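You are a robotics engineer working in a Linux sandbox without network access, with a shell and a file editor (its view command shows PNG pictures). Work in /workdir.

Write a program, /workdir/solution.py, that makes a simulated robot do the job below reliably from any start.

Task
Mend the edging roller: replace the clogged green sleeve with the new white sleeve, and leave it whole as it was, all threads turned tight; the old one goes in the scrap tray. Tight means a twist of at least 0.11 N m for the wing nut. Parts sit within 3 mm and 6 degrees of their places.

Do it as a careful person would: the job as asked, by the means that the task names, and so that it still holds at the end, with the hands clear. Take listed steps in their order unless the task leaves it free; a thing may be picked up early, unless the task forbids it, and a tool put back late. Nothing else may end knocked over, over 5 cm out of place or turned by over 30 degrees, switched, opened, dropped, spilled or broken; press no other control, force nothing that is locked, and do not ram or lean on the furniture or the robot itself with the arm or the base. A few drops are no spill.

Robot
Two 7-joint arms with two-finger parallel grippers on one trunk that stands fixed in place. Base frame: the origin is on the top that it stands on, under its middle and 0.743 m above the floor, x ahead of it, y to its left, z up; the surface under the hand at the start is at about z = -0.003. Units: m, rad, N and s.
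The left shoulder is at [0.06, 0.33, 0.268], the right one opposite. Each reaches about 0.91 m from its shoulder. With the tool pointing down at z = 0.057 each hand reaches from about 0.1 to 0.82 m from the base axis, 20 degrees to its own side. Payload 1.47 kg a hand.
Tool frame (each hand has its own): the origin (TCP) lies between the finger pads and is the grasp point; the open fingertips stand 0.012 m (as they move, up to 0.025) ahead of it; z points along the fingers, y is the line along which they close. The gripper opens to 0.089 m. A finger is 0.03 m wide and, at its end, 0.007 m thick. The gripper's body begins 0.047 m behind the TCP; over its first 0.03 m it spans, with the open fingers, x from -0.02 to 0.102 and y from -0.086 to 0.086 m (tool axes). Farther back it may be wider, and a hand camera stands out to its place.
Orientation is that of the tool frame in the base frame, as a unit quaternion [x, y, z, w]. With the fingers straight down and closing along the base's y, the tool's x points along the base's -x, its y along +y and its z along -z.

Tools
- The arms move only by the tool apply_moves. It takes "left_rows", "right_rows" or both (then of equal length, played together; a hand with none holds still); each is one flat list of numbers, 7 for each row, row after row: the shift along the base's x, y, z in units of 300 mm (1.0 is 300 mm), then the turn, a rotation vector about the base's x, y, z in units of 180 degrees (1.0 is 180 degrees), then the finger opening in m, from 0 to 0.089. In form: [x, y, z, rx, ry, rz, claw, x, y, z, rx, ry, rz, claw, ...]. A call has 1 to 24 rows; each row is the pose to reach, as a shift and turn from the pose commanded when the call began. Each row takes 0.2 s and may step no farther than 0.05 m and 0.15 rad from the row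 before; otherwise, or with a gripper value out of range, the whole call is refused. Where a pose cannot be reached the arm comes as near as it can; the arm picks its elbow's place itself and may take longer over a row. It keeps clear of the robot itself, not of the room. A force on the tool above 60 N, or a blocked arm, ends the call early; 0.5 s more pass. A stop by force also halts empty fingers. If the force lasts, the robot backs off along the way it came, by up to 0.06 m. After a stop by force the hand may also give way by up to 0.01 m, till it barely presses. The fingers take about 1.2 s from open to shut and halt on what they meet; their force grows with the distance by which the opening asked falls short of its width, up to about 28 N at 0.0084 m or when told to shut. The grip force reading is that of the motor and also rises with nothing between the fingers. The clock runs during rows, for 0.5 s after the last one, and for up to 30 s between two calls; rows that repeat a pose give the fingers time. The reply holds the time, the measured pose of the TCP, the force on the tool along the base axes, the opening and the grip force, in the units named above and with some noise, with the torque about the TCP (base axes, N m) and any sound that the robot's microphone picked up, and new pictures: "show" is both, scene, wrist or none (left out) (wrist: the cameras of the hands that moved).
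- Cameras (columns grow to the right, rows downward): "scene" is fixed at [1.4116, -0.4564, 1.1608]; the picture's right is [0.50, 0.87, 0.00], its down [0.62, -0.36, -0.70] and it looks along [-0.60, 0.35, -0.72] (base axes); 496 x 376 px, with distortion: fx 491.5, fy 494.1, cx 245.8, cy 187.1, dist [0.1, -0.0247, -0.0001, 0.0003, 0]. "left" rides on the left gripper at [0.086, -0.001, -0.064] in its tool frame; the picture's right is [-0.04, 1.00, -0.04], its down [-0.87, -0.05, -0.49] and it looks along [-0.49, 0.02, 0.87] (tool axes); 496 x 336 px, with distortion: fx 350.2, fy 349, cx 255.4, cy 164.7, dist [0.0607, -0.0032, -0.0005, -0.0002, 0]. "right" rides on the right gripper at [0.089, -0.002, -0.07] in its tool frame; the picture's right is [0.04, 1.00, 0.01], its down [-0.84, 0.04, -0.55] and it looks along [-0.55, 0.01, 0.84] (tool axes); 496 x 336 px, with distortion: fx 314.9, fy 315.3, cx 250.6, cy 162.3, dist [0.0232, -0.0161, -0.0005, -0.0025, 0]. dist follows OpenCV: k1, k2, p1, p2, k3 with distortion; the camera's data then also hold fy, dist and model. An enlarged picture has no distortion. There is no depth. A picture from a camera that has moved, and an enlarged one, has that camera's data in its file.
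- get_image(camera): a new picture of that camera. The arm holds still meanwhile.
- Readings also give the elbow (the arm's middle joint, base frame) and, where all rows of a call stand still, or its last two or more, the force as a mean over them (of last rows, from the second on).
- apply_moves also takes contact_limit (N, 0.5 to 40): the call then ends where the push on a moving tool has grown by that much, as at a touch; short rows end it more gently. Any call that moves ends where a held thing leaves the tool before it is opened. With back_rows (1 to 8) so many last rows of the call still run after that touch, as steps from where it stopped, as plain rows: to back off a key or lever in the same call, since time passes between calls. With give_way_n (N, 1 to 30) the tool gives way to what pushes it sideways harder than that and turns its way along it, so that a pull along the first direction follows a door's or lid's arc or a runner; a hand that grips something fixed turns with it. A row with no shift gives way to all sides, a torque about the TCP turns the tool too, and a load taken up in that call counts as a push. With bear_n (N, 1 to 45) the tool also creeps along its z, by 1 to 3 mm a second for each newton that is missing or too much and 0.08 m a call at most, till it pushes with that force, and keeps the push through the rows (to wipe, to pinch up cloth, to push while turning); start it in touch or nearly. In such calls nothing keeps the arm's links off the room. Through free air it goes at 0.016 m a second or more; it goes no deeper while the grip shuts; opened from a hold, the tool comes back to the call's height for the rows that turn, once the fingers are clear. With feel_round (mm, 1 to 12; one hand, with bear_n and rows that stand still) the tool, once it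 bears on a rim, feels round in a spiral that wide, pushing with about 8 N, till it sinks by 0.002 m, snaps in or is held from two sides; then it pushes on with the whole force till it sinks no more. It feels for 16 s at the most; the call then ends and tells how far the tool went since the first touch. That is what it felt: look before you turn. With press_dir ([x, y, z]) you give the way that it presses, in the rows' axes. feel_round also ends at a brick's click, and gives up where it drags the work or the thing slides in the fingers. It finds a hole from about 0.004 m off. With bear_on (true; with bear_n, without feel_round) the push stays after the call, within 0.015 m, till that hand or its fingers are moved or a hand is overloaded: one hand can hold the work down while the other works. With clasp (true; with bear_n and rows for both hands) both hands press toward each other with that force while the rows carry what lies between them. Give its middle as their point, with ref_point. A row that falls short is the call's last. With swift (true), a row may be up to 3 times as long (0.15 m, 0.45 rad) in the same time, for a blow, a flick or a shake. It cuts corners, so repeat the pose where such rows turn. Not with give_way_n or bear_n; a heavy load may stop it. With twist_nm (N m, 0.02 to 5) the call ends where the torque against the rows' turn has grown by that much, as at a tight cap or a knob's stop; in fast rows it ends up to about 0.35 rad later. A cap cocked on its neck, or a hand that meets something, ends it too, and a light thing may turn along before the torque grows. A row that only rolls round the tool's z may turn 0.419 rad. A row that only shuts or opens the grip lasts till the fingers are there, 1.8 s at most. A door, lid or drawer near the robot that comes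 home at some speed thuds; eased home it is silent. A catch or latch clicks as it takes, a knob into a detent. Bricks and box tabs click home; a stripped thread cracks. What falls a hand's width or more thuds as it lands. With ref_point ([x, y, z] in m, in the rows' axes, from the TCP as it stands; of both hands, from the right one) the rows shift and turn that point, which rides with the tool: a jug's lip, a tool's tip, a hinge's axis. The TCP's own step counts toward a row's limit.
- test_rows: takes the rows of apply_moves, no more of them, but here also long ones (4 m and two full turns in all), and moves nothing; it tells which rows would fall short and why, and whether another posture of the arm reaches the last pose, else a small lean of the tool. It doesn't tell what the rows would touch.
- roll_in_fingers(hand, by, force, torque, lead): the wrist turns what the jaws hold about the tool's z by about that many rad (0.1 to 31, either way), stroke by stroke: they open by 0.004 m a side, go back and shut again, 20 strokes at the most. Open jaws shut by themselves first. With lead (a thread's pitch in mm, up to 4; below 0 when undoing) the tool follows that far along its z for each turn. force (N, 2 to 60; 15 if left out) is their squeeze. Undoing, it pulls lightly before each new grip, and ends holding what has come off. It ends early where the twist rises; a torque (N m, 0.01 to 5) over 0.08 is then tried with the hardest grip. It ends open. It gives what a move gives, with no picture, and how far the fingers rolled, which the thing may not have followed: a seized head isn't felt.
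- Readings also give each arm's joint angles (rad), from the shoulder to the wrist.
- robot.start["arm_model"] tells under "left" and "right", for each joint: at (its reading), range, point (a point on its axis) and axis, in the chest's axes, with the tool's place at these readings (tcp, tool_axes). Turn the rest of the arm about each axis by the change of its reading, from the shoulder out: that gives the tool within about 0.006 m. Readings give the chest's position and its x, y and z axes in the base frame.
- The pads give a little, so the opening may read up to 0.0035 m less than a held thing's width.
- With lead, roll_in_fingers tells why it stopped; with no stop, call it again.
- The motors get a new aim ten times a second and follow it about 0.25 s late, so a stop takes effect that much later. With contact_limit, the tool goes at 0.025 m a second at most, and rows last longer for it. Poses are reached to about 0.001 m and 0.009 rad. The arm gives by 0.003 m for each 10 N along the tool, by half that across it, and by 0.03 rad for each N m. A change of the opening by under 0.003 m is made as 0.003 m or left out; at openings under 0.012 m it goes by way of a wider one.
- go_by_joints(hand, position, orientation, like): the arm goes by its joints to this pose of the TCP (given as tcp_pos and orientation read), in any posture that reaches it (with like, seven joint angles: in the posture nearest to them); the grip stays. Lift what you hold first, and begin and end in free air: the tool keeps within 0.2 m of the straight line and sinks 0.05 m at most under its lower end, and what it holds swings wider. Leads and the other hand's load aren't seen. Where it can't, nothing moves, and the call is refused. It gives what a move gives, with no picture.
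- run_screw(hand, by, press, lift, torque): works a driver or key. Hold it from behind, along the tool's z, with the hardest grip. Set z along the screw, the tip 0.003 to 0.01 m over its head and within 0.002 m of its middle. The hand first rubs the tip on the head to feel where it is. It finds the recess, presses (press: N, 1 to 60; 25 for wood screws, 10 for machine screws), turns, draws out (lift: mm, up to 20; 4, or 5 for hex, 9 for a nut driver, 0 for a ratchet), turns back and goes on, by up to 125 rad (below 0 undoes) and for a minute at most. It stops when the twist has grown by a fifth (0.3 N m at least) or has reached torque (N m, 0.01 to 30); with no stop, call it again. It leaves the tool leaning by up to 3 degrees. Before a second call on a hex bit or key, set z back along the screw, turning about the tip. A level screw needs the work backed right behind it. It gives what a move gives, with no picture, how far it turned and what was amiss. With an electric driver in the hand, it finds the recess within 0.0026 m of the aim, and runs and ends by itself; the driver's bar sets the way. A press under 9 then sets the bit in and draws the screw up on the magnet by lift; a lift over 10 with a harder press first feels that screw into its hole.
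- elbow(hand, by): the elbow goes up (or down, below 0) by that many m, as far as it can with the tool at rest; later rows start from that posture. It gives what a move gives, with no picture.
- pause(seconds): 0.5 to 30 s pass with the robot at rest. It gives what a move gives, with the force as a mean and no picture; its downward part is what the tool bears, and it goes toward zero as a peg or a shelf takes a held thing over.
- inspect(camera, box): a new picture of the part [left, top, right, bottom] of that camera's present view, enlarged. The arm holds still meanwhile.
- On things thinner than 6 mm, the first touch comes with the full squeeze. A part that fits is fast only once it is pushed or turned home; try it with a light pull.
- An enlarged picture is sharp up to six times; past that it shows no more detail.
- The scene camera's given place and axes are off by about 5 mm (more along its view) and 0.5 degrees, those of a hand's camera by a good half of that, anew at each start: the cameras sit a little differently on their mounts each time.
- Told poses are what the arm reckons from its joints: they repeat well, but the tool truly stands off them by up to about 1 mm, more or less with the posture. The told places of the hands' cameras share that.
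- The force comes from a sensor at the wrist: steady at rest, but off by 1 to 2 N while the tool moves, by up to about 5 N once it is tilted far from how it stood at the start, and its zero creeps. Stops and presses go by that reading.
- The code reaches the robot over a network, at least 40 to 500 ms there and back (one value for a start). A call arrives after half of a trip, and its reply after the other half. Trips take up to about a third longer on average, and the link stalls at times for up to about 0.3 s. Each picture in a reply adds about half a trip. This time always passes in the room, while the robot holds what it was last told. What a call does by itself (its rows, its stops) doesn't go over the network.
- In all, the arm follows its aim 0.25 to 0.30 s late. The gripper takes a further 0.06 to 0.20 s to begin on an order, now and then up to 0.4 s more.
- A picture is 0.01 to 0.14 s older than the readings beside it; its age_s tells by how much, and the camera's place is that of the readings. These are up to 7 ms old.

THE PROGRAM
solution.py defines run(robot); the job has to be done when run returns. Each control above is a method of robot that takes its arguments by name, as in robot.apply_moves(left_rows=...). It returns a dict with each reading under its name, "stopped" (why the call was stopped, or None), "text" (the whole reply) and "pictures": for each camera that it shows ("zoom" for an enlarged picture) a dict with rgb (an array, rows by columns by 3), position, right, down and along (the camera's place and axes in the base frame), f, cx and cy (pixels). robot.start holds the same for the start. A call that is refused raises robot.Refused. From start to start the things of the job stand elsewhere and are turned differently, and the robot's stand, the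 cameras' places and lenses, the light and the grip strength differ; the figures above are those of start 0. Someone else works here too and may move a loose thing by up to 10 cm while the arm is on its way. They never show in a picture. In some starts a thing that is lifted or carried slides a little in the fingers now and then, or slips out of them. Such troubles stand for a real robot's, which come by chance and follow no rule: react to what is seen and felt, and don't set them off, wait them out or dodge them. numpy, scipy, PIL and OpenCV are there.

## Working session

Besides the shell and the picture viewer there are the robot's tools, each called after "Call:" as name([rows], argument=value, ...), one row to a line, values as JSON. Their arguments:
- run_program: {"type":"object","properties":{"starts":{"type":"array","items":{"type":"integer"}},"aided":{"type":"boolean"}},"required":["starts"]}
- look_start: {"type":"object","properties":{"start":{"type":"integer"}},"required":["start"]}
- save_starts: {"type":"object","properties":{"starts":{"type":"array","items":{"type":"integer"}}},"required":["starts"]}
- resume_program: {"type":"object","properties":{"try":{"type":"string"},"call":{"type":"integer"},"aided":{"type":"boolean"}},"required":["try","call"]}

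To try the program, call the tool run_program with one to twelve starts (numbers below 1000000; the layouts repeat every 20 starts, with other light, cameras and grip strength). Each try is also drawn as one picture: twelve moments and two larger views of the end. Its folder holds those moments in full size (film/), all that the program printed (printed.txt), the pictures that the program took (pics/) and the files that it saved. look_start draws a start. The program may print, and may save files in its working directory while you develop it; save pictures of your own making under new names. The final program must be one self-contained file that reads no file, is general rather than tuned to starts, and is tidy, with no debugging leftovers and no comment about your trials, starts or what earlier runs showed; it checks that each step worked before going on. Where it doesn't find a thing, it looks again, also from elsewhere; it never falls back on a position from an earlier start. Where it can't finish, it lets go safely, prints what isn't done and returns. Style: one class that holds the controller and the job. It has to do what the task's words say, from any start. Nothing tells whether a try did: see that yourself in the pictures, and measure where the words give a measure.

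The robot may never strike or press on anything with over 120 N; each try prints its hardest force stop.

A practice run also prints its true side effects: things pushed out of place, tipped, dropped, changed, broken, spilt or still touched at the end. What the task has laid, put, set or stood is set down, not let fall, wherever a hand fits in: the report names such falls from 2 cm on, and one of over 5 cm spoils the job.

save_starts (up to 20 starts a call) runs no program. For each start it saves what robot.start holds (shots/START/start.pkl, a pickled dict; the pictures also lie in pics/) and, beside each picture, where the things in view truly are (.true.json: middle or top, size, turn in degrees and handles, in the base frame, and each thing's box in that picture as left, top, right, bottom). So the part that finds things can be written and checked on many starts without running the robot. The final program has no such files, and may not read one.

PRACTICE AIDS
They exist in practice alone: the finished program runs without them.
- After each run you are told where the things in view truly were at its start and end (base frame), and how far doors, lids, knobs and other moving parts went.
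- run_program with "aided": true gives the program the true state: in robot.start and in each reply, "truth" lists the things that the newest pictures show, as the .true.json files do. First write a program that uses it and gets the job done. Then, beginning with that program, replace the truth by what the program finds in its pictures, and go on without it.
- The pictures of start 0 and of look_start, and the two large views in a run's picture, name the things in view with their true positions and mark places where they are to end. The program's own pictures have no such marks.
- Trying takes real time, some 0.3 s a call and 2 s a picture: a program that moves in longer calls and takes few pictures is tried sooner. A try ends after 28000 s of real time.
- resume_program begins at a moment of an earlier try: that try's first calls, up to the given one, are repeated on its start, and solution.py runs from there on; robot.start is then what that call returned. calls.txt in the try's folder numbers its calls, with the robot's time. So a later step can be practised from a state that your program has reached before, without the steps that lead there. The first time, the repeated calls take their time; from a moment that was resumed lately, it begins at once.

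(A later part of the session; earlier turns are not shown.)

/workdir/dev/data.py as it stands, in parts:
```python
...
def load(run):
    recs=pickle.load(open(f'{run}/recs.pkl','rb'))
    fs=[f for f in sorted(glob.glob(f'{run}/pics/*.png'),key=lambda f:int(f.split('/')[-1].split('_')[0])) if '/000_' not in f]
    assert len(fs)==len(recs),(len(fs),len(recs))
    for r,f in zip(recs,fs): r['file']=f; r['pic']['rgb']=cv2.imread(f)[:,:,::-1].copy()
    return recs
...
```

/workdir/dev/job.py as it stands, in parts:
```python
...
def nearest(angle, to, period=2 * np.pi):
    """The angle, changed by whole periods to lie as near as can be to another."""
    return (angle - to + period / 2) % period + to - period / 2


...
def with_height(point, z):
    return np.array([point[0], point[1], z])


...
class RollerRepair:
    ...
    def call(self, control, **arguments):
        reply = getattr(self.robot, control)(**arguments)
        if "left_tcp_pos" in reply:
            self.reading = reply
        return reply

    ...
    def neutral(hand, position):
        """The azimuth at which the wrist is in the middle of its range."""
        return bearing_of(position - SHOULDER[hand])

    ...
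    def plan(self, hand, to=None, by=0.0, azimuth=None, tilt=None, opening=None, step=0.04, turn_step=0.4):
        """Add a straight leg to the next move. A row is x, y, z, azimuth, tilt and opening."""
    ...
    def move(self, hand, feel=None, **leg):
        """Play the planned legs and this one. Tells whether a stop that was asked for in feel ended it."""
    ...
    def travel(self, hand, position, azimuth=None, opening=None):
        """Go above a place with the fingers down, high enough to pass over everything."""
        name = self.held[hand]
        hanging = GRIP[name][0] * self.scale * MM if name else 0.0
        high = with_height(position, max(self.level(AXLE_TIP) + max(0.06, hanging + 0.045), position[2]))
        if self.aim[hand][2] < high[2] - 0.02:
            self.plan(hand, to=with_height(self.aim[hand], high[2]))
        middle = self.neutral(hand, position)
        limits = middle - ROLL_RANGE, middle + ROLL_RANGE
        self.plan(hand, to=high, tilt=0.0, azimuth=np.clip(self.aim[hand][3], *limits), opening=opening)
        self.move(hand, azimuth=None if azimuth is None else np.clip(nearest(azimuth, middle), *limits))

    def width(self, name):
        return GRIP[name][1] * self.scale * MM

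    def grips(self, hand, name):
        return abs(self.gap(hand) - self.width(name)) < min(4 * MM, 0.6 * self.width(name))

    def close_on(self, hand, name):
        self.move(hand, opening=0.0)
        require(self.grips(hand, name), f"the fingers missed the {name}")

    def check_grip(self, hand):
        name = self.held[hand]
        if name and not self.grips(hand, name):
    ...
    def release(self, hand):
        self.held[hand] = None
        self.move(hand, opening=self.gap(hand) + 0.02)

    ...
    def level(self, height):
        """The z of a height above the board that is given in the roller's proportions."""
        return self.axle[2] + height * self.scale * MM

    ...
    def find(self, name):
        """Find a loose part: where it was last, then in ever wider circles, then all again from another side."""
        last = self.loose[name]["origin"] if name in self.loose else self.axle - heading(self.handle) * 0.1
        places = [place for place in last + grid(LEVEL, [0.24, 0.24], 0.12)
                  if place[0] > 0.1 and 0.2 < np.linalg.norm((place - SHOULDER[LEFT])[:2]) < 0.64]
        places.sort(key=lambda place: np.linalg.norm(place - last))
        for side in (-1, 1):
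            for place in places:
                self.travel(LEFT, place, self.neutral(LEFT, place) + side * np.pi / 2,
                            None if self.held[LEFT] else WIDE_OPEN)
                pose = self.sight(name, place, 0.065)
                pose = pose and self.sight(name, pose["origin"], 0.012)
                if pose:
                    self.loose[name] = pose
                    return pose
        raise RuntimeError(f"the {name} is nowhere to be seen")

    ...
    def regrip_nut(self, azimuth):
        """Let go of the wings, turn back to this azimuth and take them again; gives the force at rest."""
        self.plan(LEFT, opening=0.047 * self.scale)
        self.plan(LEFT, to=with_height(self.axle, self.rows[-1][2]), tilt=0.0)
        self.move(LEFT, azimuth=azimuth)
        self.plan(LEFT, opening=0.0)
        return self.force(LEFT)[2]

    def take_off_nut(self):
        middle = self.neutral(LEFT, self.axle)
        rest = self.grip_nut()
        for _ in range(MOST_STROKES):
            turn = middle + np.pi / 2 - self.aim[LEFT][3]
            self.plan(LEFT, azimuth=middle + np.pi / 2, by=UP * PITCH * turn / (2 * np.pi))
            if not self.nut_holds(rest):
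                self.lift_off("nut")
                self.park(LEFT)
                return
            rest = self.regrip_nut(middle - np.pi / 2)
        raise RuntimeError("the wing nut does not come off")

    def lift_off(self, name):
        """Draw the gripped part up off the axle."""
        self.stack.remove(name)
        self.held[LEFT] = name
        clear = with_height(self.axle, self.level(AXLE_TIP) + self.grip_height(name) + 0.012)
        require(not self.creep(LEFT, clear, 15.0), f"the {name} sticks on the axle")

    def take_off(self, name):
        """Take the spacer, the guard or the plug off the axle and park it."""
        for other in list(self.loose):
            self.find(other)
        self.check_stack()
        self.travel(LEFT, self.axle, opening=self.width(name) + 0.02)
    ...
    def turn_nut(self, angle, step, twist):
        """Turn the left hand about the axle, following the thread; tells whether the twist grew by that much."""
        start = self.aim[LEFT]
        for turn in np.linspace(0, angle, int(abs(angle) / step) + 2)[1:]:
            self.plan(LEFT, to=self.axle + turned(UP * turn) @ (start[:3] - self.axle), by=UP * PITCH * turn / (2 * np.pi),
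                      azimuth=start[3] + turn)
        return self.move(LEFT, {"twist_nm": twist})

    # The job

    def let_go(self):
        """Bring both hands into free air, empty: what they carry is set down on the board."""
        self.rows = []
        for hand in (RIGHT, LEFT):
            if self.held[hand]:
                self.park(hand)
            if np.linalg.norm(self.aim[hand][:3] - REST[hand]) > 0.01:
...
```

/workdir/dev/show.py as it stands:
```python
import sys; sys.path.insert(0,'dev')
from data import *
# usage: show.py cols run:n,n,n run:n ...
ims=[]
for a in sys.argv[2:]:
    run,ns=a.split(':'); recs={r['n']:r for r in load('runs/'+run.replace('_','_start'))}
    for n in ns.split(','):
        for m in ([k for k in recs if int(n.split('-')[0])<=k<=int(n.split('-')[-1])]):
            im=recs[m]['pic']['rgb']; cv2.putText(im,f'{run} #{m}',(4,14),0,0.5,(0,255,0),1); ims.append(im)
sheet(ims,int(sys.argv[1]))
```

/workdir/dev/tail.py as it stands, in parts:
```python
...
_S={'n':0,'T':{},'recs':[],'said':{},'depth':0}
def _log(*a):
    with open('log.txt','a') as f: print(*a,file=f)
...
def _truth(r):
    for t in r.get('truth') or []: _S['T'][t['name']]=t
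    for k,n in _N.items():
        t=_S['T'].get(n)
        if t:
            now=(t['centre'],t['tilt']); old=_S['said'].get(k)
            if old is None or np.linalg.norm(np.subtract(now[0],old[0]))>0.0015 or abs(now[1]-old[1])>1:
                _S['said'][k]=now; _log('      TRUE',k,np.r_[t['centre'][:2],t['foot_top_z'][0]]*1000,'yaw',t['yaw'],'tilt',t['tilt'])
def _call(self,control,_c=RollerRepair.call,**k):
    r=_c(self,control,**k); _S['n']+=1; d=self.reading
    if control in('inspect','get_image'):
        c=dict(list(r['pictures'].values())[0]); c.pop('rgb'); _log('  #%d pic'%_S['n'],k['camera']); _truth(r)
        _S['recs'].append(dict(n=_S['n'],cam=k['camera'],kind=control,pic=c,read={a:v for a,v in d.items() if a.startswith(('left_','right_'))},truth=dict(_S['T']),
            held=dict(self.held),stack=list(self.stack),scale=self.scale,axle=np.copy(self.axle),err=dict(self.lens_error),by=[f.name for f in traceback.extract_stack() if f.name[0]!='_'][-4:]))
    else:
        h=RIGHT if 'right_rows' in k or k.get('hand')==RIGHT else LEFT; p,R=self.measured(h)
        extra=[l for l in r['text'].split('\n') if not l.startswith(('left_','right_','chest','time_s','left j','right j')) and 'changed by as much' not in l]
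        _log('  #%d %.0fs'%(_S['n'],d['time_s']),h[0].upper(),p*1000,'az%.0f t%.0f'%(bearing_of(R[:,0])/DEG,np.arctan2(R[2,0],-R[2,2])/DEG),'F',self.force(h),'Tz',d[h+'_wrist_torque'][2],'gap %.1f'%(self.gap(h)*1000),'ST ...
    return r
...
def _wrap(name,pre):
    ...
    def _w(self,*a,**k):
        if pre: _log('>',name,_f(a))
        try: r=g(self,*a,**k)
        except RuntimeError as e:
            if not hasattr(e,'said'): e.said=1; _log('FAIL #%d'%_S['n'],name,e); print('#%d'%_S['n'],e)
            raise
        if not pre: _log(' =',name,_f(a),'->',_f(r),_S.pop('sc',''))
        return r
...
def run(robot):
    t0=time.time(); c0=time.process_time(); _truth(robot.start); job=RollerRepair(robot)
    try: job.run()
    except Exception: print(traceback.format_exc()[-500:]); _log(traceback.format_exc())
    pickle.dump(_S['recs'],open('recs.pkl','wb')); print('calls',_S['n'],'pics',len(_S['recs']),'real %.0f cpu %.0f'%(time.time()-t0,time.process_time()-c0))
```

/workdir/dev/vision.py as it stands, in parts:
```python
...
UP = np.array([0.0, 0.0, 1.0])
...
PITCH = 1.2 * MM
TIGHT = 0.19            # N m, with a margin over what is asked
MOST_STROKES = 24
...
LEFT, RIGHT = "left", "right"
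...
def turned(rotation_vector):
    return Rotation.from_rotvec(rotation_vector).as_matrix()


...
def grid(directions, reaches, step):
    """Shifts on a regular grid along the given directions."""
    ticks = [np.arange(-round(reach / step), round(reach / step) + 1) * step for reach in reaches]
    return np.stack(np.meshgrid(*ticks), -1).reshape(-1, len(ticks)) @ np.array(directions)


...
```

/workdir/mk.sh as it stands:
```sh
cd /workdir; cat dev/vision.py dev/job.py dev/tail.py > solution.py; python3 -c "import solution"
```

```bash
cd /workdir && cat > dev/ed.py <<'E'
def edit(f,*pairs):
    s=open(f).read()
    for a,b in zip(pairs[::2],pairs[1::2]):
        if isinstance(a,tuple):
            i=s.index(a[0]); j=s.index(a[1],i+1); s=s[:i]+b+s[j:]
        else:
            assert s.count(a)==1,(s.count(a),a); s=s.replace(a,b)
    open(f,'w').write(s)
E
python3 - <<'E'
import sys; sys.path.insert(0,'dev')
from ed import edit
edit('dev/job.py',
'''        places = [place for place in last + grid(''','''        places = [place for place in with_height(last, self.level(0)) + grid(''',
'''        self.move(hand, azimuth=None if azimuth is None else np.clip(nearest(azimuth, middle), *limits))
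''','''        self.move(hand, azimuth=None if azimuth is None else np.clip(nearest(azimuth, middle), *limits))
        if abs(self.reading[hand + "_joint angles"][2]) > 0.3:
            self.untwist(hand)

    def untwist(self, hand):
        """Turn the upper arm back to the middle of its range, lest the shoulder drift to its stop."""
        self.move(hand, by=UP * 0.05)
        aim, joints = self.aim[hand], self.reading[hand + "_joint angles"]
        middle = self.neutral(hand, aim[:3])
        self.call("go_by_joints", hand=hand, position=aim[:3].tolist(),
                  orientation=Rotation.from_matrix(self.aim_axes[hand]).as_quat().tolist(),
                  like=[-middle, 0.0, 0.0, joints[3], 0.0, joints[5], aim[3] - middle])
        self.move(hand, by=-UP * 0.05)
''',
("        for _ in range(MOST_STROKES):\n            if self.turn_nut","    # The job"),
'''        for _ in range(MOST_STROKES):
            self.plan_turn(middle - np.pi / 2 - self.aim[LEFT][3])
            if self.move(LEFT, {"twist_nm": 0.07}):
                break
            self.regrip_nut(middle + np.pi / 2)
            self.move(LEFT)
        for _ in range(30):
            if self.reading["left_wrist_torque"][2] > TIGHT:
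                self.release(LEFT)
                self.move(LEFT, by=UP * 0.025, step=0.015)
                return
            self.move(LEFT, azimuth=self.aim[LEFT][3] - 0.02)
        raise RuntimeError("the wing nut does not come tight")

    def plan_turn(self, angle):
        """Plan a turn of the left hand about the axle that follows the thread."""
        start = self.aim[LEFT]
        for turn in np.linspace(0, angle, int(abs(angle) / 0.14) + 2)[1:]:
            self.plan(LEFT, to=self.axle + turned(UP * turn) @ (start[:3] - self.axle), by=UP * PITCH * turn / (2 * np.pi),
                      azimuth=start[3] + turn)

''','abs(self.reading[hand + "_joint angles"][2]) > 0.3','abs(self.reading[hand + "_joint angles"][2]) > 0.45')
edit('dev/tail.py',
"*(['NOTE']+extra if extra else []))","*(['NOTE']+extra if extra else [])); _truth(r)",
"if not hasattr(e,'said'): e.said=1; _log('FAIL #%d'%_S['n'],name,e); print('#%d'%_S['n'],e)",
"""if not hasattr(e,'said'):
                e.said=1; _log('FAIL #%d'%_S['n'],name,e); print('#%d'%_S['n'],e)
                if 'slipped' in str(e): self.call('get_image',camera='left'); self.call('pause',seconds=3); self.call('get_image',camera='scene')""",
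"print(traceback.format_exc()[-500:])","print(traceback.format_exc().strip().split('\\n')[-1])")
E
./mk.sh
```

```text
(no output)
```

Call:
run_program(starts=[9,10,12,13,14,15,16,17,18,19,21,27], aided=true)

```text
start 9: the program ran to its end; ended at 893 s after 388 calls; force stops 0; side effects: none; picture: runs/011_start9/film.png
truly, at the start (base frame, m): new white sleeve middle [0.441, 0.084, 0.055], turned -31.0 degrees; black end plug middle [0.508, -0.041, 0.143], turned -4.0 degrees; yellow edge guard middle [0.508, -0.041, 0.161], turned -4.0 degrees; brass spacer middle [0.508, -0.041, 0.171], turned -4.0 degrees; wing nut middle [0.508, -0.041, 0.188], turned -50.0 degrees; clogged green sleeve middle [0.508, -0.041, 0.094], turned -4.0 degrees; roller scrap top [0.842, -0.062, 0.008], turned -4.0 degrees
truly, at the end (base frame, m): new white sleeve middle [0.508, -0.042, 0.094], turned -31.0 degrees; black end plug middle [0.508, -0.042, 0.143], turned 83.0 degrees; yellow edge guard middle [0.508, -0.042, 0.161], turned 35.0 degrees; brass spacer middle [0.508, -0.042, 0.171], turned -46.0 degrees; wing nut middle [0.508, -0.041, 0.188], turned 157.0 degrees; clogged green sleeve middle [0.838, -0.082, 0.059], turned -4.0 degrees; roller scrap top [0.842, -0.062, 0.008], turned -4.0 degrees
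#258 the guard has been moved
calls 388 pics 82 real 1557 cpu 42

start 10: the program ran to its end; ended at 814 s after 347 calls; force stops 0; side effects: none; picture: runs/011_start10/film.png
truly, at the start (base frame, m): new white sleeve middle [0.292, 0.072, 0.049], turned -44.0 degrees; yellow edge guard middle [0.4, 0.025, 0.154], turned 5.0 degrees; brass spacer middle [0.4, 0.025, 0.165], turned 5.0 degrees; wing nut middle [0.4, 0.025, 0.183], turned 169.0 degrees; clogged green sleeve middle [0.4, 0.025, 0.088], turned 5.0 degrees; roller scrap top [0.733, 0.052, 0.002], turned 5.0 degrees; repair board middle [0.435, 0.028, -0.005], turned 5.0 degrees; clamped roller frame middle [0.502, 0.033, 0.09], turned 5.0 degrees
truly, at the end (base frame, m): new white sleeve middle [0.4, 0.024, 0.088], turned -45.0 degrees; black end plug middle [0.4, 0.024, 0.136], turned 61.0 degrees; yellow edge guard middle [0.4, 0.024, 0.154], turned 6.0 degrees; brass spacer middle [0.4, 0.024, 0.165], turned -39.0 degrees; wing nut middle [0.4, 0.024, 0.181], turned 100.0 degrees; clogged green sleeve middle [0.727, 0.037, 0.053], turned 2.0 degrees; roller scrap top [0.734, 0.052, 0.002], turned 5.0 degrees; clamped roller frame middle [0.502, 0.033, 0.09], turned 5.0 degrees; repair board middle [0.435, 0.027, -0.005], turned 5.0 degrees
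calls 347 pics 74 real 1449 cpu 37

start 12: the program ran to its end; ended at 713 s after 340 calls; force stops 0; side effects: none; picture: runs/011_start12/film.png
truly, at the start (base frame, m): new white sleeve middle [0.401, 0.137, 0.044], turned 166.0 degrees; black end plug middle [0.432, 0.03, 0.123], turned 3.0 degrees; yellow edge guard middle [0.432, 0.03, 0.139], turned 3.0 degrees; brass spacer middle [0.432, 0.03, 0.149], turned 3.0 degrees; wing nut middle [0.432, 0.03, 0.164], turned 3.0 degrees; clogged green sleeve middle [0.432, 0.03, 0.079], turned 3.0 degrees; roller scrap top [0.757, 0.046, 0.001], turned 3.0 degrees; repair board middle [0.458, 0.032, -0.005], turned 3.0 degrees; clamped roller frame middle [0.525, 0.035, 0.081], turned 3.0 degrees
truly, at the end (base frame, m): new white sleeve middle [0.432, 0.03, 0.079], turned 166.0 degrees; black end plug middle [0.432, 0.03, 0.123], turned -89.0 degrees; yellow edge guard middle [0.432, 0.031, 0.139], turned 5.0 degrees; brass spacer middle [0.432, 0.031, 0.149], turned -30.0 degrees; wing nut middle [0.432, 0.031, 0.164], turned 125.0 degrees; clogged green sleeve middle [0.748, 0.027, 0.047], turned 1.0 degrees; roller scrap top [0.757, 0.046, 0.001], turned 3.0 degrees; repair board middle [0.458, 0.032, -0.005], turned 3.0 degrees; clamped roller frame middle [0.524, 0.035, 0.081], turned 3.0 degrees
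#200 the plug has been moved
calls 340 pics 82 real 1230 cpu 38

start 13: the program ran to its end; ended at 399 s after 164 calls; force stops 0; side effects: roller old is still touched; picture: runs/011_start13/film.png
truly, at the start (base frame, m): new white sleeve middle [0.333, 0.147, 0.052], turned 118.0 degrees; yellow edge guard middle [0.418, 0.051, 0.16], turned 5.0 degrees; brass spacer middle [0.418, 0.051, 0.171], turned 5.0 degrees; wing nut middle [0.418, 0.051, 0.188], turned 5.0 degrees; clogged green sleeve middle [0.418, 0.051, 0.092], turned 5.0 degrees; roller scrap top [0.75, 0.082, 0.004], turned 5.0 degrees
truly, at the end (base frame, m): new white sleeve middle [0.333, 0.147, 0.052], turned 118.0 degrees; black end plug middle [0.241, 0.137, 0.011], turned 87.0 degrees; yellow edge guard middle [0.256, -0.062, 0.006], turned -17.0 degrees; brass spacer middle [0.316, -0.058, 0.004], turned -41.0 degrees; wing nut middle [0.367, -0.053, 0.01], turned 87.0 degrees; clogged green sleeve middle [0.704, 0.039, 0.202], turned 3.0 degrees; roller scrap top [0.75, 0.082, 0.004], turned 5.0 degrees; scrap tray middle [0.75, 0.082, 0.015], turned 5.0 degrees; clamped roller frame middle [0.523, 0.061, 0.094], turned 5.0 degrees; repair board middle [0.457, 0.054, -0.004], turned 5.0 degrees; leaflet middle [0.815, 0.354, 0.126], turned 6.0 degrees
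#163 the right hand cannot reach its place
#164 the right hand cannot reach its place
RuntimeError: the right hand cannot reach its place
calls 164 pics 38 real 653 cpu 34

start 14: the program ran to its end; ended at 768 s after 346 calls; force stops 0; side effects: none; picture: runs/011_start14/film.png
truly, at the start (base frame, m): new white sleeve middle [0.447, 0.06, 0.043], turned -3.0 degrees; grey inner hub middle [0.485, -0.039, 0.037], turned -4.0 degrees; black end plug middle [0.485, -0.039, 0.124], turned -4.0 degrees; yellow edge guard middle [0.485, -0.039, 0.141], turned -4.0 degrees; brass spacer middle [0.485, -0.039, 0.151], turned -4.0 degrees; wing nut middle [0.485, -0.039, 0.165], turned -4.0 degrees; clogged green sleeve middle [0.485, -0.039, 0.079], turned -4.0 degrees; roller scrap top [0.811, -0.059, 0.0], turned -4.0 degrees; repair board middle [0.513, -0.041, -0.007], turned -4.0 degrees; clamped roller frame middle [0.58, -0.045, 0.081], turned -4.0 degrees
truly, at the end (base frame, m): new white sleeve middle [0.486, -0.04, 0.079], turned -1.0 degrees; grey inner hub middle [0.486, -0.04, 0.037], turned 6.0 degrees; black end plug middle [0.486, -0.04, 0.124], turned -85.0 degrees; yellow edge guard middle [0.486, -0.04, 0.14], turned -55.0 degrees; brass spacer middle [0.486, -0.039, 0.15], turned -45.0 degrees; wing nut middle [0.486, -0.039, 0.165], turned 90.0 degrees; clogged green sleeve middle [0.801, -0.079, 0.047], turned -4.0 degrees; roller scrap top [0.812, -0.059, 0.0], turned -4.0 degrees; clamped roller frame middle [0.58, -0.045, 0.081], turned -4.0 degrees; repair board middle [0.513, -0.041, -0.007], turned -4.0 degrees
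calls 346 pics 74 real 1586 cpu 37

start 15: the program ran to its end; ended at 795 s after 336 calls; force stops 0; side effects: none; picture: runs/011_start15/film.png
truly, at the start (base frame, m): new white sleeve middle [0.291, 0.069, 0.045], turned 41.0 degrees; black end plug middle [0.426, 0.027, 0.127], turned 0.0 degrees; yellow edge guard middle [0.426, 0.027, 0.144], turned 0.0 degrees; brass spacer middle [0.426, 0.027, 0.154], turned 0.0 degrees; wing nut middle [0.426, 0.027, 0.17], turned 17.0 degrees; clogged green sleeve middle [0.426, 0.027, 0.082], turned 0.0 degrees; roller scrap top [0.761, 0.03, 0.001], turned 0.0 degrees; repair board middle [0.452, 0.027, -0.006], turned 0.0 degrees; clamped roller frame middle [0.522, 0.028, 0.084], turned 0.0 degrees
truly, at the end (base frame, m): new white sleeve middle [0.426, 0.027, 0.081], turned 41.0 degrees; black end plug middle [0.426, 0.027, 0.127], turned -91.0 degrees; yellow edge guard middle [0.426, 0.027, 0.144], turned 2.0 degrees; brass spacer middle [0.426, 0.027, 0.154], turned -32.0 degrees; wing nut middle [0.426, 0.027, 0.169], turned 167.0 degrees; clogged green sleeve middle [0.751, 0.012, 0.049], turned -2.0 degrees; roller scrap top [0.761, 0.03, 0.001], turned 0.0 degrees; clamped roller frame middle [0.522, 0.028, 0.084], turned 0.0 degrees; repair board middle [0.452, 0.027, -0.006], turned 0.0 degrees
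calls 336 pics 74 real 1395 cpu 38

start 16: the program ran to its end; ended at 819 s after 363 calls; force stops 0; side effects: none; picture: runs/011_start16/film.png
truly, at the start (base frame, m): new white sleeve middle [0.4, 0.146, 0.052], turned -83.0 degrees; black end plug middle [0.466, 0.038, 0.131], turned 3.0 degrees; yellow edge guard middle [0.466, 0.038, 0.147], turned 3.0 degrees; brass spacer middle [0.466, 0.038, 0.156], turned 3.0 degrees; wing nut middle [0.466, 0.038, 0.171], turned 3.0 degrees; clogged green sleeve middle [0.466, 0.038, 0.087], turned 3.0 degrees; roller scrap top [0.789, 0.054, 0.009], turned 3.0 degrees; repair board middle [0.492, 0.039, 0.002], turned 3.0 degrees; clamped roller frame middle [0.558, 0.042, 0.089], turned 3.0 degrees
truly, at the end (base frame, m): new white sleeve middle [0.468, 0.037, 0.087], turned -61.0 degrees; black end plug middle [0.468, 0.037, 0.131], turned -65.0 degrees; yellow edge guard middle [0.468, 0.037, 0.147], turned 4.0 degrees; brass spacer middle [0.468, 0.037, 0.156], turned -40.0 degrees; wing nut middle [0.467, 0.037, 0.171], turned 91.0 degrees; clogged green sleeve middle [0.777, 0.033, 0.055], turned 2.0 degrees; roller scrap top [0.789, 0.054, 0.009], turned 3.0 degrees; repair board middle [0.492, 0.039, 0.002], turned 3.0 degrees; clamped roller frame middle [0.56, 0.041, 0.089], turned 3.0 degrees
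calls 363 pics 82 real 1694 cpu 56

start 17: the program ran to its end; ended at 478 s after 172 calls; force stops 0; side effects: none; picture: runs/011_start17/film.png
truly, at the start (base frame, m): new white sleeve middle [0.406, 0.145, 0.056], turned -35.0 degrees; grey inner hub middle [0.424, 0.044, 0.049], turned 3.0 degrees; black end plug middle [0.424, 0.044, 0.144], turned 3.0 degrees; yellow edge guard middle [0.424, 0.044, 0.162], turned 3.0 degrees; brass spacer middle [0.424, 0.044, 0.173], turned 3.0 degrees; wing nut middle [0.424, 0.044, 0.189], turned 3.0 degrees; clogged green sleeve middle [0.424, 0.044, 0.095], turned 3.0 degrees; roller scrap top [0.751, 0.062, 0.009], turned 3.0 degrees
truly, at the end (base frame, m): new white sleeve middle [0.406, 0.145, 0.056], turned -35.0 degrees; grey inner hub middle [0.423, 0.044, 0.049], turned 3.0 degrees; black end plug middle [0.423, 0.044, 0.144], turned 3.0 degrees; yellow edge guard middle [0.423, 0.044, 0.162], turned 3.0 degrees; brass spacer middle [0.423, 0.044, 0.173], turned 3.0 degrees; wing nut middle [0.38, -0.059, 0.016], turned 88.0 degrees; clogged green sleeve middle [0.423, 0.044, 0.095], turned 3.0 degrees; roller scrap top [0.751, 0.062, 0.009], turned 3.0 degrees; repair board middle [0.461, 0.046, 0.002], turned 3.0 degrees; clamped roller frame middle [0.526, 0.049, 0.097], turned 3.0 degrees
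#106 the left hand cannot reach its place
#137 the left hand cannot reach its place
#166 the left hand cannot reach its place
RuntimeError: the left hand cannot reach its place
calls 172 pics 54 real 738 cpu 162

start 18: the program ran to its end; ended at 716 s after 346 calls; force stops 0; side effects: none; picture: runs/011_start18/film.png
truly, at the start (base frame, m): new white sleeve middle [0.359, 0.126, 0.045], turned 36.0 degrees; yellow edge guard middle [0.432, 0.011, 0.141], turned -1.0 degrees; brass spacer middle [0.432, 0.011, 0.151], turned -1.0 degrees; wing nut middle [0.432, 0.011, 0.166], turned -1.0 degrees; clogged green sleeve middle [0.432, 0.011, 0.08], turned -1.0 degrees; roller scrap top [0.758, 0.003, 0.001], turned -1.0 degrees; repair board middle [0.459, 0.01, -0.005], turned -1.0 degrees; clamped roller frame middle [0.526, 0.008, 0.082], turned -1.0 degrees
truly, at the end (base frame, m): new white sleeve middle [0.432, 0.011, 0.08], turned 36.0 degrees; yellow edge guard middle [0.432, 0.011, 0.141], turned -4.0 degrees; brass spacer middle [0.432, 0.011, 0.151], turned -30.0 degrees; wing nut middle [0.432, 0.011, 0.166], turned 138.0 degrees; clogged green sleeve middle [0.748, -0.02, 0.048], turned -5.0 degrees; roller scrap top [0.758, 0.002, 0.001], turned -1.0 degrees
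#201 the plug has been moved
calls 346 pics 78 real 1621 cpu 38

start 19: the program ran to its end; ended at 444 s after 215 calls; force stops 1, the hardest at 60 N; side effects: none; picture: runs/011_start19/film.png
truly, at the start (base frame, m): new white sleeve middle [0.238, 0.141, 0.057], turned 142.0 degrees; black end plug middle [0.411, 0.057, 0.146], turned 6.0 degrees; yellow edge guard middle [0.411, 0.057, 0.164], turned 6.0 degrees; brass spacer middle [0.411, 0.057, 0.175], turned 6.0 degrees; wing nut middle [0.411, 0.057, 0.192], turned -75.0 degrees; clogged green sleeve middle [0.411, 0.057, 0.096], turned 6.0 degrees; roller scrap top [0.747, 0.094, 0.009], turned 6.0 degrees
truly, at the end (base frame, m): new white sleeve middle [0.238, 0.141, 0.057], turned 142.0 degrees; black end plug middle [0.286, 0.009, 0.017], turned -39.0 degrees; yellow edge guard middle [0.254, -0.062, 0.011], turned -16.0 degrees; brass spacer middle [0.312, -0.055, 0.01], turned -40.0 degrees; wing nut middle [0.363, -0.049, 0.015], turned 87.0 degrees; clogged green sleeve middle [0.41, 0.059, 0.096], turned 12.0 degrees; roller scrap top [0.747, 0.094, 0.009], turned 6.0 degrees; repair board middle [0.447, 0.061, 0.002], turned 6.0 degrees; clamped roller frame middle [0.514, 0.069, 0.098], turned 6.0 degrees
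#144 the left hand was stopped on its way
#195 the old sleeve slipped out of the fingers
#205 the hub does not sit as it should
#212 the hub does not sit as it should
RuntimeError: the hub does not sit as it should
calls 215 pics 51 real 721 cpu 35

start 21: the program ran to its end; ended at 16 s after 5 calls; force stops 0; side effects: none; picture: runs/011_start21/film.png
truly, at the start (base frame, m): new white sleeve middle [0.388, 0.12, 0.05], turned 138.0 degrees; black end plug middle [0.527, -0.012, 0.134], turned -5.0 degrees; yellow edge guard middle [0.527, -0.012, 0.152], turned -5.0 degrees; brass spacer middle [0.527, -0.012, 0.162], turned -5.0 degrees; wing nut middle [0.527, -0.012, 0.177], turned -5.0 degrees; clogged green sleeve middle [0.527, -0.012, 0.088], turned -5.0 degrees; roller scrap top [0.856, -0.042, 0.005], turned -5.0 degrees
truly, at the end (base frame, m): new white sleeve middle [0.388, 0.12, 0.05], turned 138.0 degrees; black end plug middle [0.527, -0.012, 0.134], turned -5.0 degrees; yellow edge guard middle [0.527, -0.012, 0.152], turned -5.0 degrees; brass spacer middle [0.527, -0.012, 0.162], turned -5.0 degrees; wing nut middle [0.527, -0.012, 0.177], turned -5.0 degrees; clogged green sleeve middle [0.527, -0.012, 0.088], turned -5.0 degrees; roller scrap top [0.856, -0.042, 0.005], turned -5.0 degrees; clamped roller frame middle [0.625, -0.021, 0.09], turned -5.0 degrees; repair board middle [0.558, -0.015, -0.002], turned -5.0 degrees
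#3 the left hand cannot reach its place
#5 the left hand cannot reach its place
RuntimeError: the left hand cannot reach its place
calls 5 pics 0 real 23 cpu 6

start 27: the program ran to its end; ended at 739 s after 353 calls; force stops 0; side effects: none; picture: runs/011_start27/film.png
truly, at the start (base frame, m): new white sleeve middle [0.329, 0.144, 0.044], turned 171.0 degrees; black end plug middle [0.48, 0.028, 0.125], turned 4.0 degrees; yellow edge guard middle [0.48, 0.028, 0.142], turned 4.0 degrees; brass spacer middle [0.48, 0.028, 0.152], turned 4.0 degrees; wing nut middle [0.48, 0.028, 0.168], turned -18.0 degrees; clogged green sleeve middle [0.48, 0.028, 0.08], turned 4.0 degrees; roller scrap top [0.811, 0.049, 0.0], turned 4.0 degrees; repair board middle [0.507, 0.029, -0.007], turned 4.0 degrees; clamped roller frame middle [0.575, 0.034, 0.082], turned 4.0 degrees
truly, at the end (base frame, m): new white sleeve middle [0.48, 0.028, 0.08], turned 123.0 degrees; black end plug middle [0.48, 0.028, 0.125], turned -139.0 degrees; yellow edge guard middle [0.48, 0.028, 0.142], turned -56.0 degrees; brass spacer middle [0.479, 0.028, 0.152], turned -29.0 degrees; wing nut middle [0.479, 0.028, 0.167], turned -146.0 degrees; clogged green sleeve middle [0.803, 0.026, 0.048], turned 4.0 degrees; roller scrap top [0.811, 0.049, 0.0], turned 4.0 degrees
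#199 the plug has been moved
calls 353 pics 82 real 1469 cpu 37
```

```bash
cd /workdir
for a in 13:163 17:106 21:3; do n=${a%:*}; echo "== $n"; grep -B3 "FAIL #${a#*:} " runs/011_start$n/log.txt | sed -E 's/ +/ /g' | cut -c1-300; done; grep "sight (nut" runs/011_start17/log.txt | head -5 | cut -c1-140;  grep "sight.*None" runs/011_start16/log.txt | head; echo == 19;  grep -B14 -A3 "FAIL #144 " runs/011_start19/log.txt | sed -E 's/ +/ /g' | cut -c1-250; grep -B5 -A6 "FAIL #195 " runs/011_start19/log.txt | sed -E 's/ +/ /g' | cut -c1-350
```

```text
== 13
 tray (0.91 [746.8 78.2 -0.5])
 #163 396s R [700.5 35.2 237.6] az36 t45 F [ 0.7 -0.5 -1.1] Tz 0.08 gap 56.4 NOTE right hand out of reach, approached as far as the arm can: row 5 (row 5: the arm is stretched; short by 0.018 m and 0.0 rad)
 TRUE old sleeve [704. 38. 146.] yaw 3.0 tilt 0
FAIL #163 scrap_sleeve the right hand cannot reach its place
== 17
 #105 pic left
 = sight (nut [ 139.9 -178.9 5.3] 0.065) -> None 0.21
 #106 283s L [ 140.2 -176.3 249.6] az-122 t0 F [-0.3 -0.2 -0.4] Tz -0.02 gap 88.9 NOTE left hand out of reach, approached as far as the arm can: row 2 (row 2: the arm would meet the other arm; short by 0.031 m and 0.0 rad)
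FAIL #106 find the left hand cannot reach its place
== 21
 TRUE frame [625. -21. 1.] yaw -5.0 tilt 0
> untwist (left)
 #3 14s L [532.6 -9.9 362.7] az180 t-0 F [-0.1 -0.4 -0.2] Tz 0.01 gap 88.8 NOTE left hand out of reach, approached as far as the arm can: row 2 (row 2: joint 1 at its end (1 is at the shoulder); short by 0.02 m and 0.0 rad)
FAIL #3 untwist the left hand cannot reach its place
 = sight (nut [379.9 -58.9   5.3] 0.065) -> None 0.23
 = sight (nut [ 379.9 -178.9    5.3] 0.065) -> at[379.6 -58.5   5.3] yaw89 tilt0 q0.58 s1.024 0.33
 = sight (nut [379.6 -58.5   5.3] 0.012) -> None 0.29
 = sight (nut [259.9 -58.9   5.3] 0.065) -> None 0.17
 = sight (nut [499.9 -58.9   5.3] 0.065) -> None 0.2
 = sight (nut [436.3 -63.2   5.9] 0.012) -> None 0.32
 = sight (nut [436.3 -63.3   5.9] 0.012) -> None 0.29
 = sight (nut [556.7 -63.5   5.9] 0.065) -> None 0.24
 = sight (nut [436.3 -63.2   5.9] 0.012) -> None 0.31
 = sight (nut [555.8 -63.1   5.9] 0.065) -> None 0.26
== 19
 #133 286s L [412.7 57.5 252.2] az-128 t0 F [ 0. 0.1 -0.6] Tz 0.0 gap 69.9 
 #134 pic left
 #135 289s L [412.2 57.2 252.2] az52 t0 F [0.1 0. 0. ] Tz 0.0 gap 69.9 
 #136 pic left
 refine plug at[412. 57. 4.] yaw0 tilt0 q0.76 s1.039 0.56
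 #137 291s L [412.3 57.2 252. ] az52 t0 F [ 0. 0.1 -0.1] Tz 0.0 gap 66.9 
> steady_sleeve ()
 #138 292s L [412. 56.6 252.6] az107 t0 F [-0.1 0.1 -0.4] Tz -0.01 gap 66.9 
 #139 296s R [441.5 -24.8 161.7] az-70 t-55 F [0.7 0.3 0.1] Tz 0.1 gap 77.9 
 #140 300s R [414.9 50.1 121.9] az-70 t-55 F [ 0.5 0.1 -0.1] Tz 0.07 gap 77.9 
 #141 302s R [414.9 49.9 122. ] az-70 t-55 F [0.5 0.1 0.1] Tz 0.08 gap 54.7 
 #142 306s L [411.9 57.1 173.3] az107 t0 F [ 0. 0. -0.1] Tz 0.0 gap 66.9 
 #143 308s L [412.4 57.1 174.4] az107 t0 F [-0.4 0.5 2.3] Tz -0.03 gap 46.7 
 #144 309s L [412.6 54.2 176.5] az107 t-1 F [-0.9 -0.9 2.4] Tz -0.01 gap 45.2 STOP NOTE stops so far: 1, the hardest at 60 N stopped in row 1 (right hand): the force on the tool passed its limit at 60 N (the readings are from after the stop); the com
FAIL #144 take_off the left hand was stopped on its way
> let_go ()
> withdraw (right)
 #145 310s R [413.6 51.4 122.6] az-70 t-55 F [ 0.4 0.1 -0.3] Tz 0.06 gap 75.2 NOTE stops so far: 1, the hardest at 60 N
 #192 404s R [362.3 20.1 161.4] az40 t45 F [ 0.3 0.1 -0.2] Tz 0.02 gap 80.2 NOTE stops so far: 1, the hardest at 60 N
 #193 407s R [408.3 57.6 136.2] az40 t44 F [0.2 0.2 0. ] Tz 0.01 gap 80.2 NOTE stops so far: 1, the hardest at 60 N
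 #194 409s R [408.1 57.4 136.2] az40 t44 F [0. 0. 0.3] Tz 0.0 gap 55.9 NOTE stops so far: 1, the hardest at 60 N
 TRUE old sleeve [411. 59. 44.] yaw 5.0 tilt 0
 #195 413s R [407.6 58. 222.1] az40 t45 F [ 0.1 0.6 -0.3] Tz -0.04 gap 7.6 STOP NOTE stops so far: 1, the hardest at 60 N stopped in row 13 (right hand): the held thing left the tool; the commanded pose is now the measured one
FAIL #195 scrap_sleeve the old sleeve slipped out of the fingers
 #196 pic left
 #197 417s L [349.6 269.8 349.6] az-128 t-0 F [ 0.1 0.2 -0.6] Tz 0.0 gap 69.5 NOTE stops so far: 1, the hardest at 60 N
 #198 pic scene
> let_go ()
> withdraw (right)
 #199 419s R [407.9 57.8 221.9] az40 t44 F [ 0.3 0.2 -0.2] Tz 0.0 gap 20.1 NOTE stops so far: 1, the hardest at 60 N
```

```bash
cd /workdir && python3 - <<'E'
import pickle,numpy as np
np.set_printoptions(precision=2,suppress=True,linewidth=200)
for n in (16,17):
  print([r['n'] for r in pickle.load(open(f'runs/011_start{n}/recs.pkl','rb')) if 'sight' in r['by']][:10])
for n in range(20):
    st=pickle.load(open(f'shots/{n}/start.pkl','rb')); print(n,np.array(st['left_joint angles']),np.array(st['right_joint angles']))
E
grep -h -A2 "> steady" runs/011_*/log.txt | grep " R " | sed -E 's/ +/ /g' | cut -c1-60; grep -A22 "FAIL #144" runs/011_start19/log.txt | grep TRUE; grep -B12 "> lift_off (plug" runs/011_start19/log.txt | sed -E 's/ +/ /g' | cut -c1-100; grep -h NOTE runs/011_*/log.txt | grep -v "torque grew\|stops so far" | sed -E 's/ +/ /g; s/F \[.*NOTE//' | cut -c1-250
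```

```text
[20, 21, 67, 68, 70, 71, 73, 74, 92, 93]
[23, 25, 27, 29, 30, 81, 82, 84, 86, 87]
0 [ 1.   -0.36 -0.33  1.86 -0.12  1.63 -2.46] [ 1.18 -0.37 -0.46  1.65 -0.16  1.82 -2.43]
1 [ 0.96 -0.52 -0.35  2.21 -0.17  1.42 -2.46] [ 1.1  -0.44 -0.41  1.94 -0.17  1.61 -2.42]
2 [ 1.11 -0.58 -0.61  2.08 -0.32  1.55 -2.56] [ 0.84 -0.26 -0.17  1.95 -0.04  1.45 -2.46]
3 [ 0.94 -0.45 -0.3   2.   -0.13  1.57 -2.48] [ 1.   -0.38 -0.33  1.96 -0.12  1.55 -2.44]
4 [ 1.61 -0.66 -0.85  1.9  -0.48  1.69 -2.33] [ 0.93 -0.3  -0.26  1.83 -0.07  1.6  -2.46]
5 [ 0.97 -0.55 -0.36  2.23 -0.18  1.44 -2.46] [ 1.08 -0.42 -0.39  1.89 -0.16  1.64 -2.43]
6 [ 0.94 -0.42 -0.29  1.94 -0.12  1.6  -2.48] [ 1.04 -0.62 -0.41  2.2  -0.23  1.53 -2.43]
7 [ 1.1  -0.52 -0.59  2.02 -0.28  1.57 -2.57] [ 0.77 -0.25 -0.11  1.95 -0.03  1.44 -2.47]
8 [ 1.25 -0.52 -0.48  1.73 -0.24  1.87 -2.39] [ 1.03 -0.31 -0.35  1.64 -0.11  1.79 -2.47]
9 [ 1.18 -0.47 -0.47  2.03 -0.21  1.54 -2.39] [ 1.11 -0.47 -0.41  1.85 -0.18  1.73 -2.43]
10 [ 0.67 -0.53 -0.14  2.04 -0.07  1.62 -2.6 ] [ 0.99 -0.38 -0.33  2.   -0.12  1.5  -2.44]
11 [ 0.91 -0.39 -0.27  2.07 -0.1   1.45 -2.47] [ 1.07 -0.4  -0.38  1.84 -0.14  1.68 -2.44]
12 [ 0.7  -0.57 -0.18  2.05 -0.1   1.66 -2.6 ] [ 1.   -0.39 -0.34  1.97 -0.13  1.54 -2.44]
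13 [ 1.02 -0.55 -0.36  1.9  -0.19  1.76 -2.47] [ 0.71 -0.18 -0.05  1.62 -0.01  1.7  -2.48]
14 [ 0.92 -0.42 -0.29  2.15 -0.12  1.4  -2.47] [ 1.18 -0.56 -0.46  1.94 -0.24  1.7  -2.39]
15 [ 1.61 -0.59 -0.84  1.77 -0.43  1.77 -2.37] [ 0.99 -0.41 -0.34  2.14 -0.14  1.4  -2.44]
16 [ 1.66 -0.63 -0.91  1.94 -0.49  1.62 -2.31] [ 0.94 -0.33 -0.28  2.06 -0.09  1.4  -2.44]
17 [ 1.13 -0.73 -0.43  2.1  -0.29  1.72 -2.39] [ 0.94 -0.3  -0.27  1.77 -0.08  1.67 -2.47]
18 [ 1.09 -0.64 -0.41  2.04 -0.24  1.69 -2.42] [ 1.   -0.4  -0.34  2.02 -0.13  1.49 -2.44]
19 [ 0.88 -0.48 -0.27  1.87 -0.13  1.74 -2.52] [ 0.87 -0.22 -0.21  1.61 -0.05  1.74 -2.48]
 #126 298s R [429.2 -58.4 152.9] az-70 t-55 F [-0.2 -0.4 0.1
 #134 284s R [461.3 -52.7 142. ] az-70 t-55 F [-1.2 -1.1 0.6
 #133 316s R [448.3 -32.1 157.2] az-70 t-55 F [ 1.3 -0.3 -0.
 #131 304s R [455.6 -55.2 145.4] az-71 t-55 F [-1.1 -0.6 1.7
 #144 332s R [496.3 -45.6 150.3] az-70 t-55 F [-0.2 -0.7 0.3
 #132 279s R [462. -71.5 143.2] az-71 t-55 F [0.4 0.3 0.2] T
 #139 296s R [441.5 -24.8 161.7] az-70 t-55 F [0.7 0.3 0.1] 
 #172 352s R [441.1 -22.6 162.2] az-70 t-55 F [ 0.4 0.4 -0.1
 #130 266s R [509.6 -53.7 142.9] az-70 t-55 F [ 0.1 0.2 -0.7
 #151 350s R [ 537.1 -124.7 159. ] az-70 t-55 F [ 0.3 -0.7 0
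      TRUE plug [410.  59. 133.] yaw -1.0 tilt 1
 #169 pic left
 refine plug at[412.2 58.4 3.6] yaw0 tilt0 q0.62 s1.039 0.47
 #170 347s L [412.2 58.3 251.7] az52 t0 F [ 0. 0.1 -0.3] Tz -0.01 gap 66.9 NOTE stops so far: 1, the
> steady_sleeve ()
 #171 349s L [411.9 58. 252.4] az108 t0 F [-0.1 0. 0. ] Tz 0.0 gap 66.9 NOTE stops so far: 1, the ha
 #172 352s R [441.1 -22.6 162.2] az-70 t-55 F [ 0.4 0.4 -0.1] Tz 0.07 gap 78.3 NOTE stops so far: 1,
 #173 356s R [414.3 52.6 122.5] az-70 t-55 F [ 0.6 0.3 -0.1] Tz 0.1 gap 78.3 NOTE stops so far: 1, t
 #174 358s R [414. 52.5 122.7] az-70 t-55 F [0.5 0.2 0.2] Tz 0.1 gap 54.7 NOTE stops so far: 1, the 
 #175 362s L [411.8 58.5 174. ] az107 t0 F [ 0. 0. -0.5] Tz 0.0 gap 66.9 NOTE stops so far: 1, the h
 #176 364s L [411.8 58.5 174.1] az107 t0 F [-0.2 0. -0.4] Tz 0.01 gap 45.2 NOTE stops so far: 1, the
 #177 368s L [411.9 58.5 190.2] az107 t0 F [-0.1 0.1 -0.4] Tz -0.01 gap 45.2 NOTE stops so far: 1, t
 TRUE plug [411. 58. 150.] yaw -1.0 tilt 0
> lift_off (plug)
 #205 478s L [399.2 23.3 165.6] az-149 t-0  the left tool went since the first touch: [-0.0004, 0.0005, -0.0416] stopped in row 3 (left hand): it sank and bears again, or is held from two sides; the commanded pose is now the measured one
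 #235 534s L [399.5 23.4 179.7] az-159 t-0  the left tool went since the first touch: [-0.0006, 0.0002, -0.0315] stopped in row 3 (left hand): it sank and bears again, or is held from two sides; the commanded pose is now the measured one
 #163 396s R [700.5 35.2 237.6] az36 t45  right hand out of reach, approached as far as the arm can: row 5 (row 5: the arm is stretched; short by 0.018 m and 0.0 rad)
 #164 399s R [699.4 35.3 241.5] az37 t45  right hand out of reach, approached as far as the arm can: row 2 (row 2: the arm is stretched; short by 0.023 m and 0.0 rad)
 #210 457s L [484.9 -39.9 152.6] az-160 t-0  the left tool went since the first touch: [-0.0006, 0.0, -0.05] stopped in row 3 (left hand): it sank and bears again, or is held from two sides; the commanded pose is now the measured one
 #240 509s L [485.3 -39.1 166. ] az-153 t-0  the left tool went since the first touch: [-0.0005, 0.0005, -0.0176] stopped in row 3 (left hand): it sank and bears again, or is held from two sides; the commanded pose is now the measured one
 #283 582s L [486.1 -40.1 200.2] az49 t-0  the left tool went since the first touch: [-0.0007, 0.0006, -0.0032] stopped in row 3 (left hand): it sank and bears again, or is held from two sides; the commanded pose is now the measured one
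 #157 381s R [743.3 9.1 147.9] az33 t45  right hand out of reach, approached as far as the arm can: row 9 (row 9: the arm is stretched; short by 0.009 m and 0.0 rad)
 #207 485s L [424.7 26.5 156.1] az-163 t-0  the left tool went since the first touch: [-0.001, -0.0005, -0.0508] stopped in row 3 (left hand): it sank and bears again, or is held from two sides; the commanded pose is now the measured one
 #237 545s L [425.4 26.9 169. ] az-155 t-0  the left tool went since the first touch: [-0.0009, -0.0003, -0.0163] stopped in row 3 (left hand): it sank and bears again, or is held from two sides; the commanded pose is now the measured one
 #283 634s L [426.1 27.2 201.8] az50 t0  the left tool went since the first touch: [-0.0002, 0.0008, -0.0041] stopped in row 3 (left hand): it sank and bears again, or is held from two sides; the commanded pose is now the measured one
 #219 498s L [465.1 37.5 160.2] az-158 t-0  the left tool went since the first touch: [-0.0009, -0.0002, -0.049] stopped in row 3 (left hand): it sank and bears again, or is held from two sides; the commanded pose is now the measured one
 #249 551s L [466.4 37.6 171.8] az-150 t0  the left tool went since the first touch: [-0.0004, 0.0004, -0.0285] stopped in row 3 (left hand): it sank and bears again, or is held from two sides; the commanded pose is now the measured one
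 #272 588s L [465.7 37.3 179.7] az-165 t0  the left tool went since the first touch: [-0.0008, 0.0003, -0.0181] stopped in row 3 (left hand): it sank and bears again, or is held from two sides; the commanded pose is now the measured one
 #298 640s L [462.2 48.6 204.6] az52 t-0  the left tool went since the first touch: [-0.004, 0.011, -0.0001]
 #104 277s L [ 139.4 -179. 249.7] az-122 t0  left hand out of reach, approached as far as the arm can: row 12 (row 12: the arm would meet the other arm; short by 0.0 m and 0.209 rad)
 #106 283s L [ 140.2 -176.3 249.6] az-122 t0  left hand out of reach, approached as far as the arm can: row 2 (row 2: the arm would meet the other arm; short by 0.031 m and 0.0 rad)
 #135 370s L [ 139.4 -178.9 249.4] az-122 t-0  left hand out of reach, approached as far as the arm can: row 12 (row 12: the arm would meet the other arm; short by 0.0 m and 0.209 rad)
 #137 376s L [ 139.9 -177.2 249.5] az-122 t-0  left hand out of reach, approached as far as the arm can: row 2 (row 2: the arm would meet the other arm; short by 0.033 m and 0.0 rad)
 #164 461s L [ 138.9 -179.2 249.8] az-121 t-0  left hand out of reach, approached as far as the arm can: row 12 (row 12: the arm would meet the other arm; short by 0.0 m and 0.209 rad)
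 #166 468s L [ 139.8 -175.5 249.5] az-121 t-0  left hand out of reach, approached as far as the arm can: row 2 (row 2: the arm would meet the other arm; short by 0.031 m and 0.0 rad)
 #249 501s L [432.4 10.7 165.1] az-155 t0  the left tool went since the first touch: [0.0003, 0.0003, -0.0182] stopped in row 3 (left hand): it sank and bears again, or is held from two sides; the commanded pose is now the measured one
 #272 539s L [430.8 11. 173.6] az-170 t-1  the left tool went since the first touch: [-0.0012, 0.0007, 0.0] stopped in row 3 (left hand): it sank and bears again, or is held from two sides; the commanded pose is now the measured one
 #3 14s L [532.6 -9.9 362.7] az180 t-0  left hand out of reach, approached as far as the arm can: row 2 (row 2: joint 1 at its end (1 is at the shoulder); short by 0.02 m and 0.0 rad)
 #5 16s L [532.5 -9.4 363.1] az180 t0  left hand out of reach, approached as far as the arm can: row 1 (row 1: joint 1 at its end (1 is at the shoulder); short by 0.016 m and 0.0 rad)
 #248 495s L [478.6 28.1 166.4] az-149 t-0  the left tool went since the first touch: [-0.0011, -0.0007, -0.0162] stopped in row 3 (left hand): it sank and bears again, or is held from two sides; the commanded pose is now the measured one
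 #271 544s L [479.1 28.3 173.9] az-154 t-0  the left tool went since the first touch: [-0.0004, -0.0002, -0.0009]
 #279 621s L [507.7 -41.7 185.6] az-147 t-0  the left tool went since the first touch: [-0.0004, 0.0002, -0.0316] stopped in row 3 (left hand): it sank and bears again, or is held from two sides; the commanded pose is now the measured one
```

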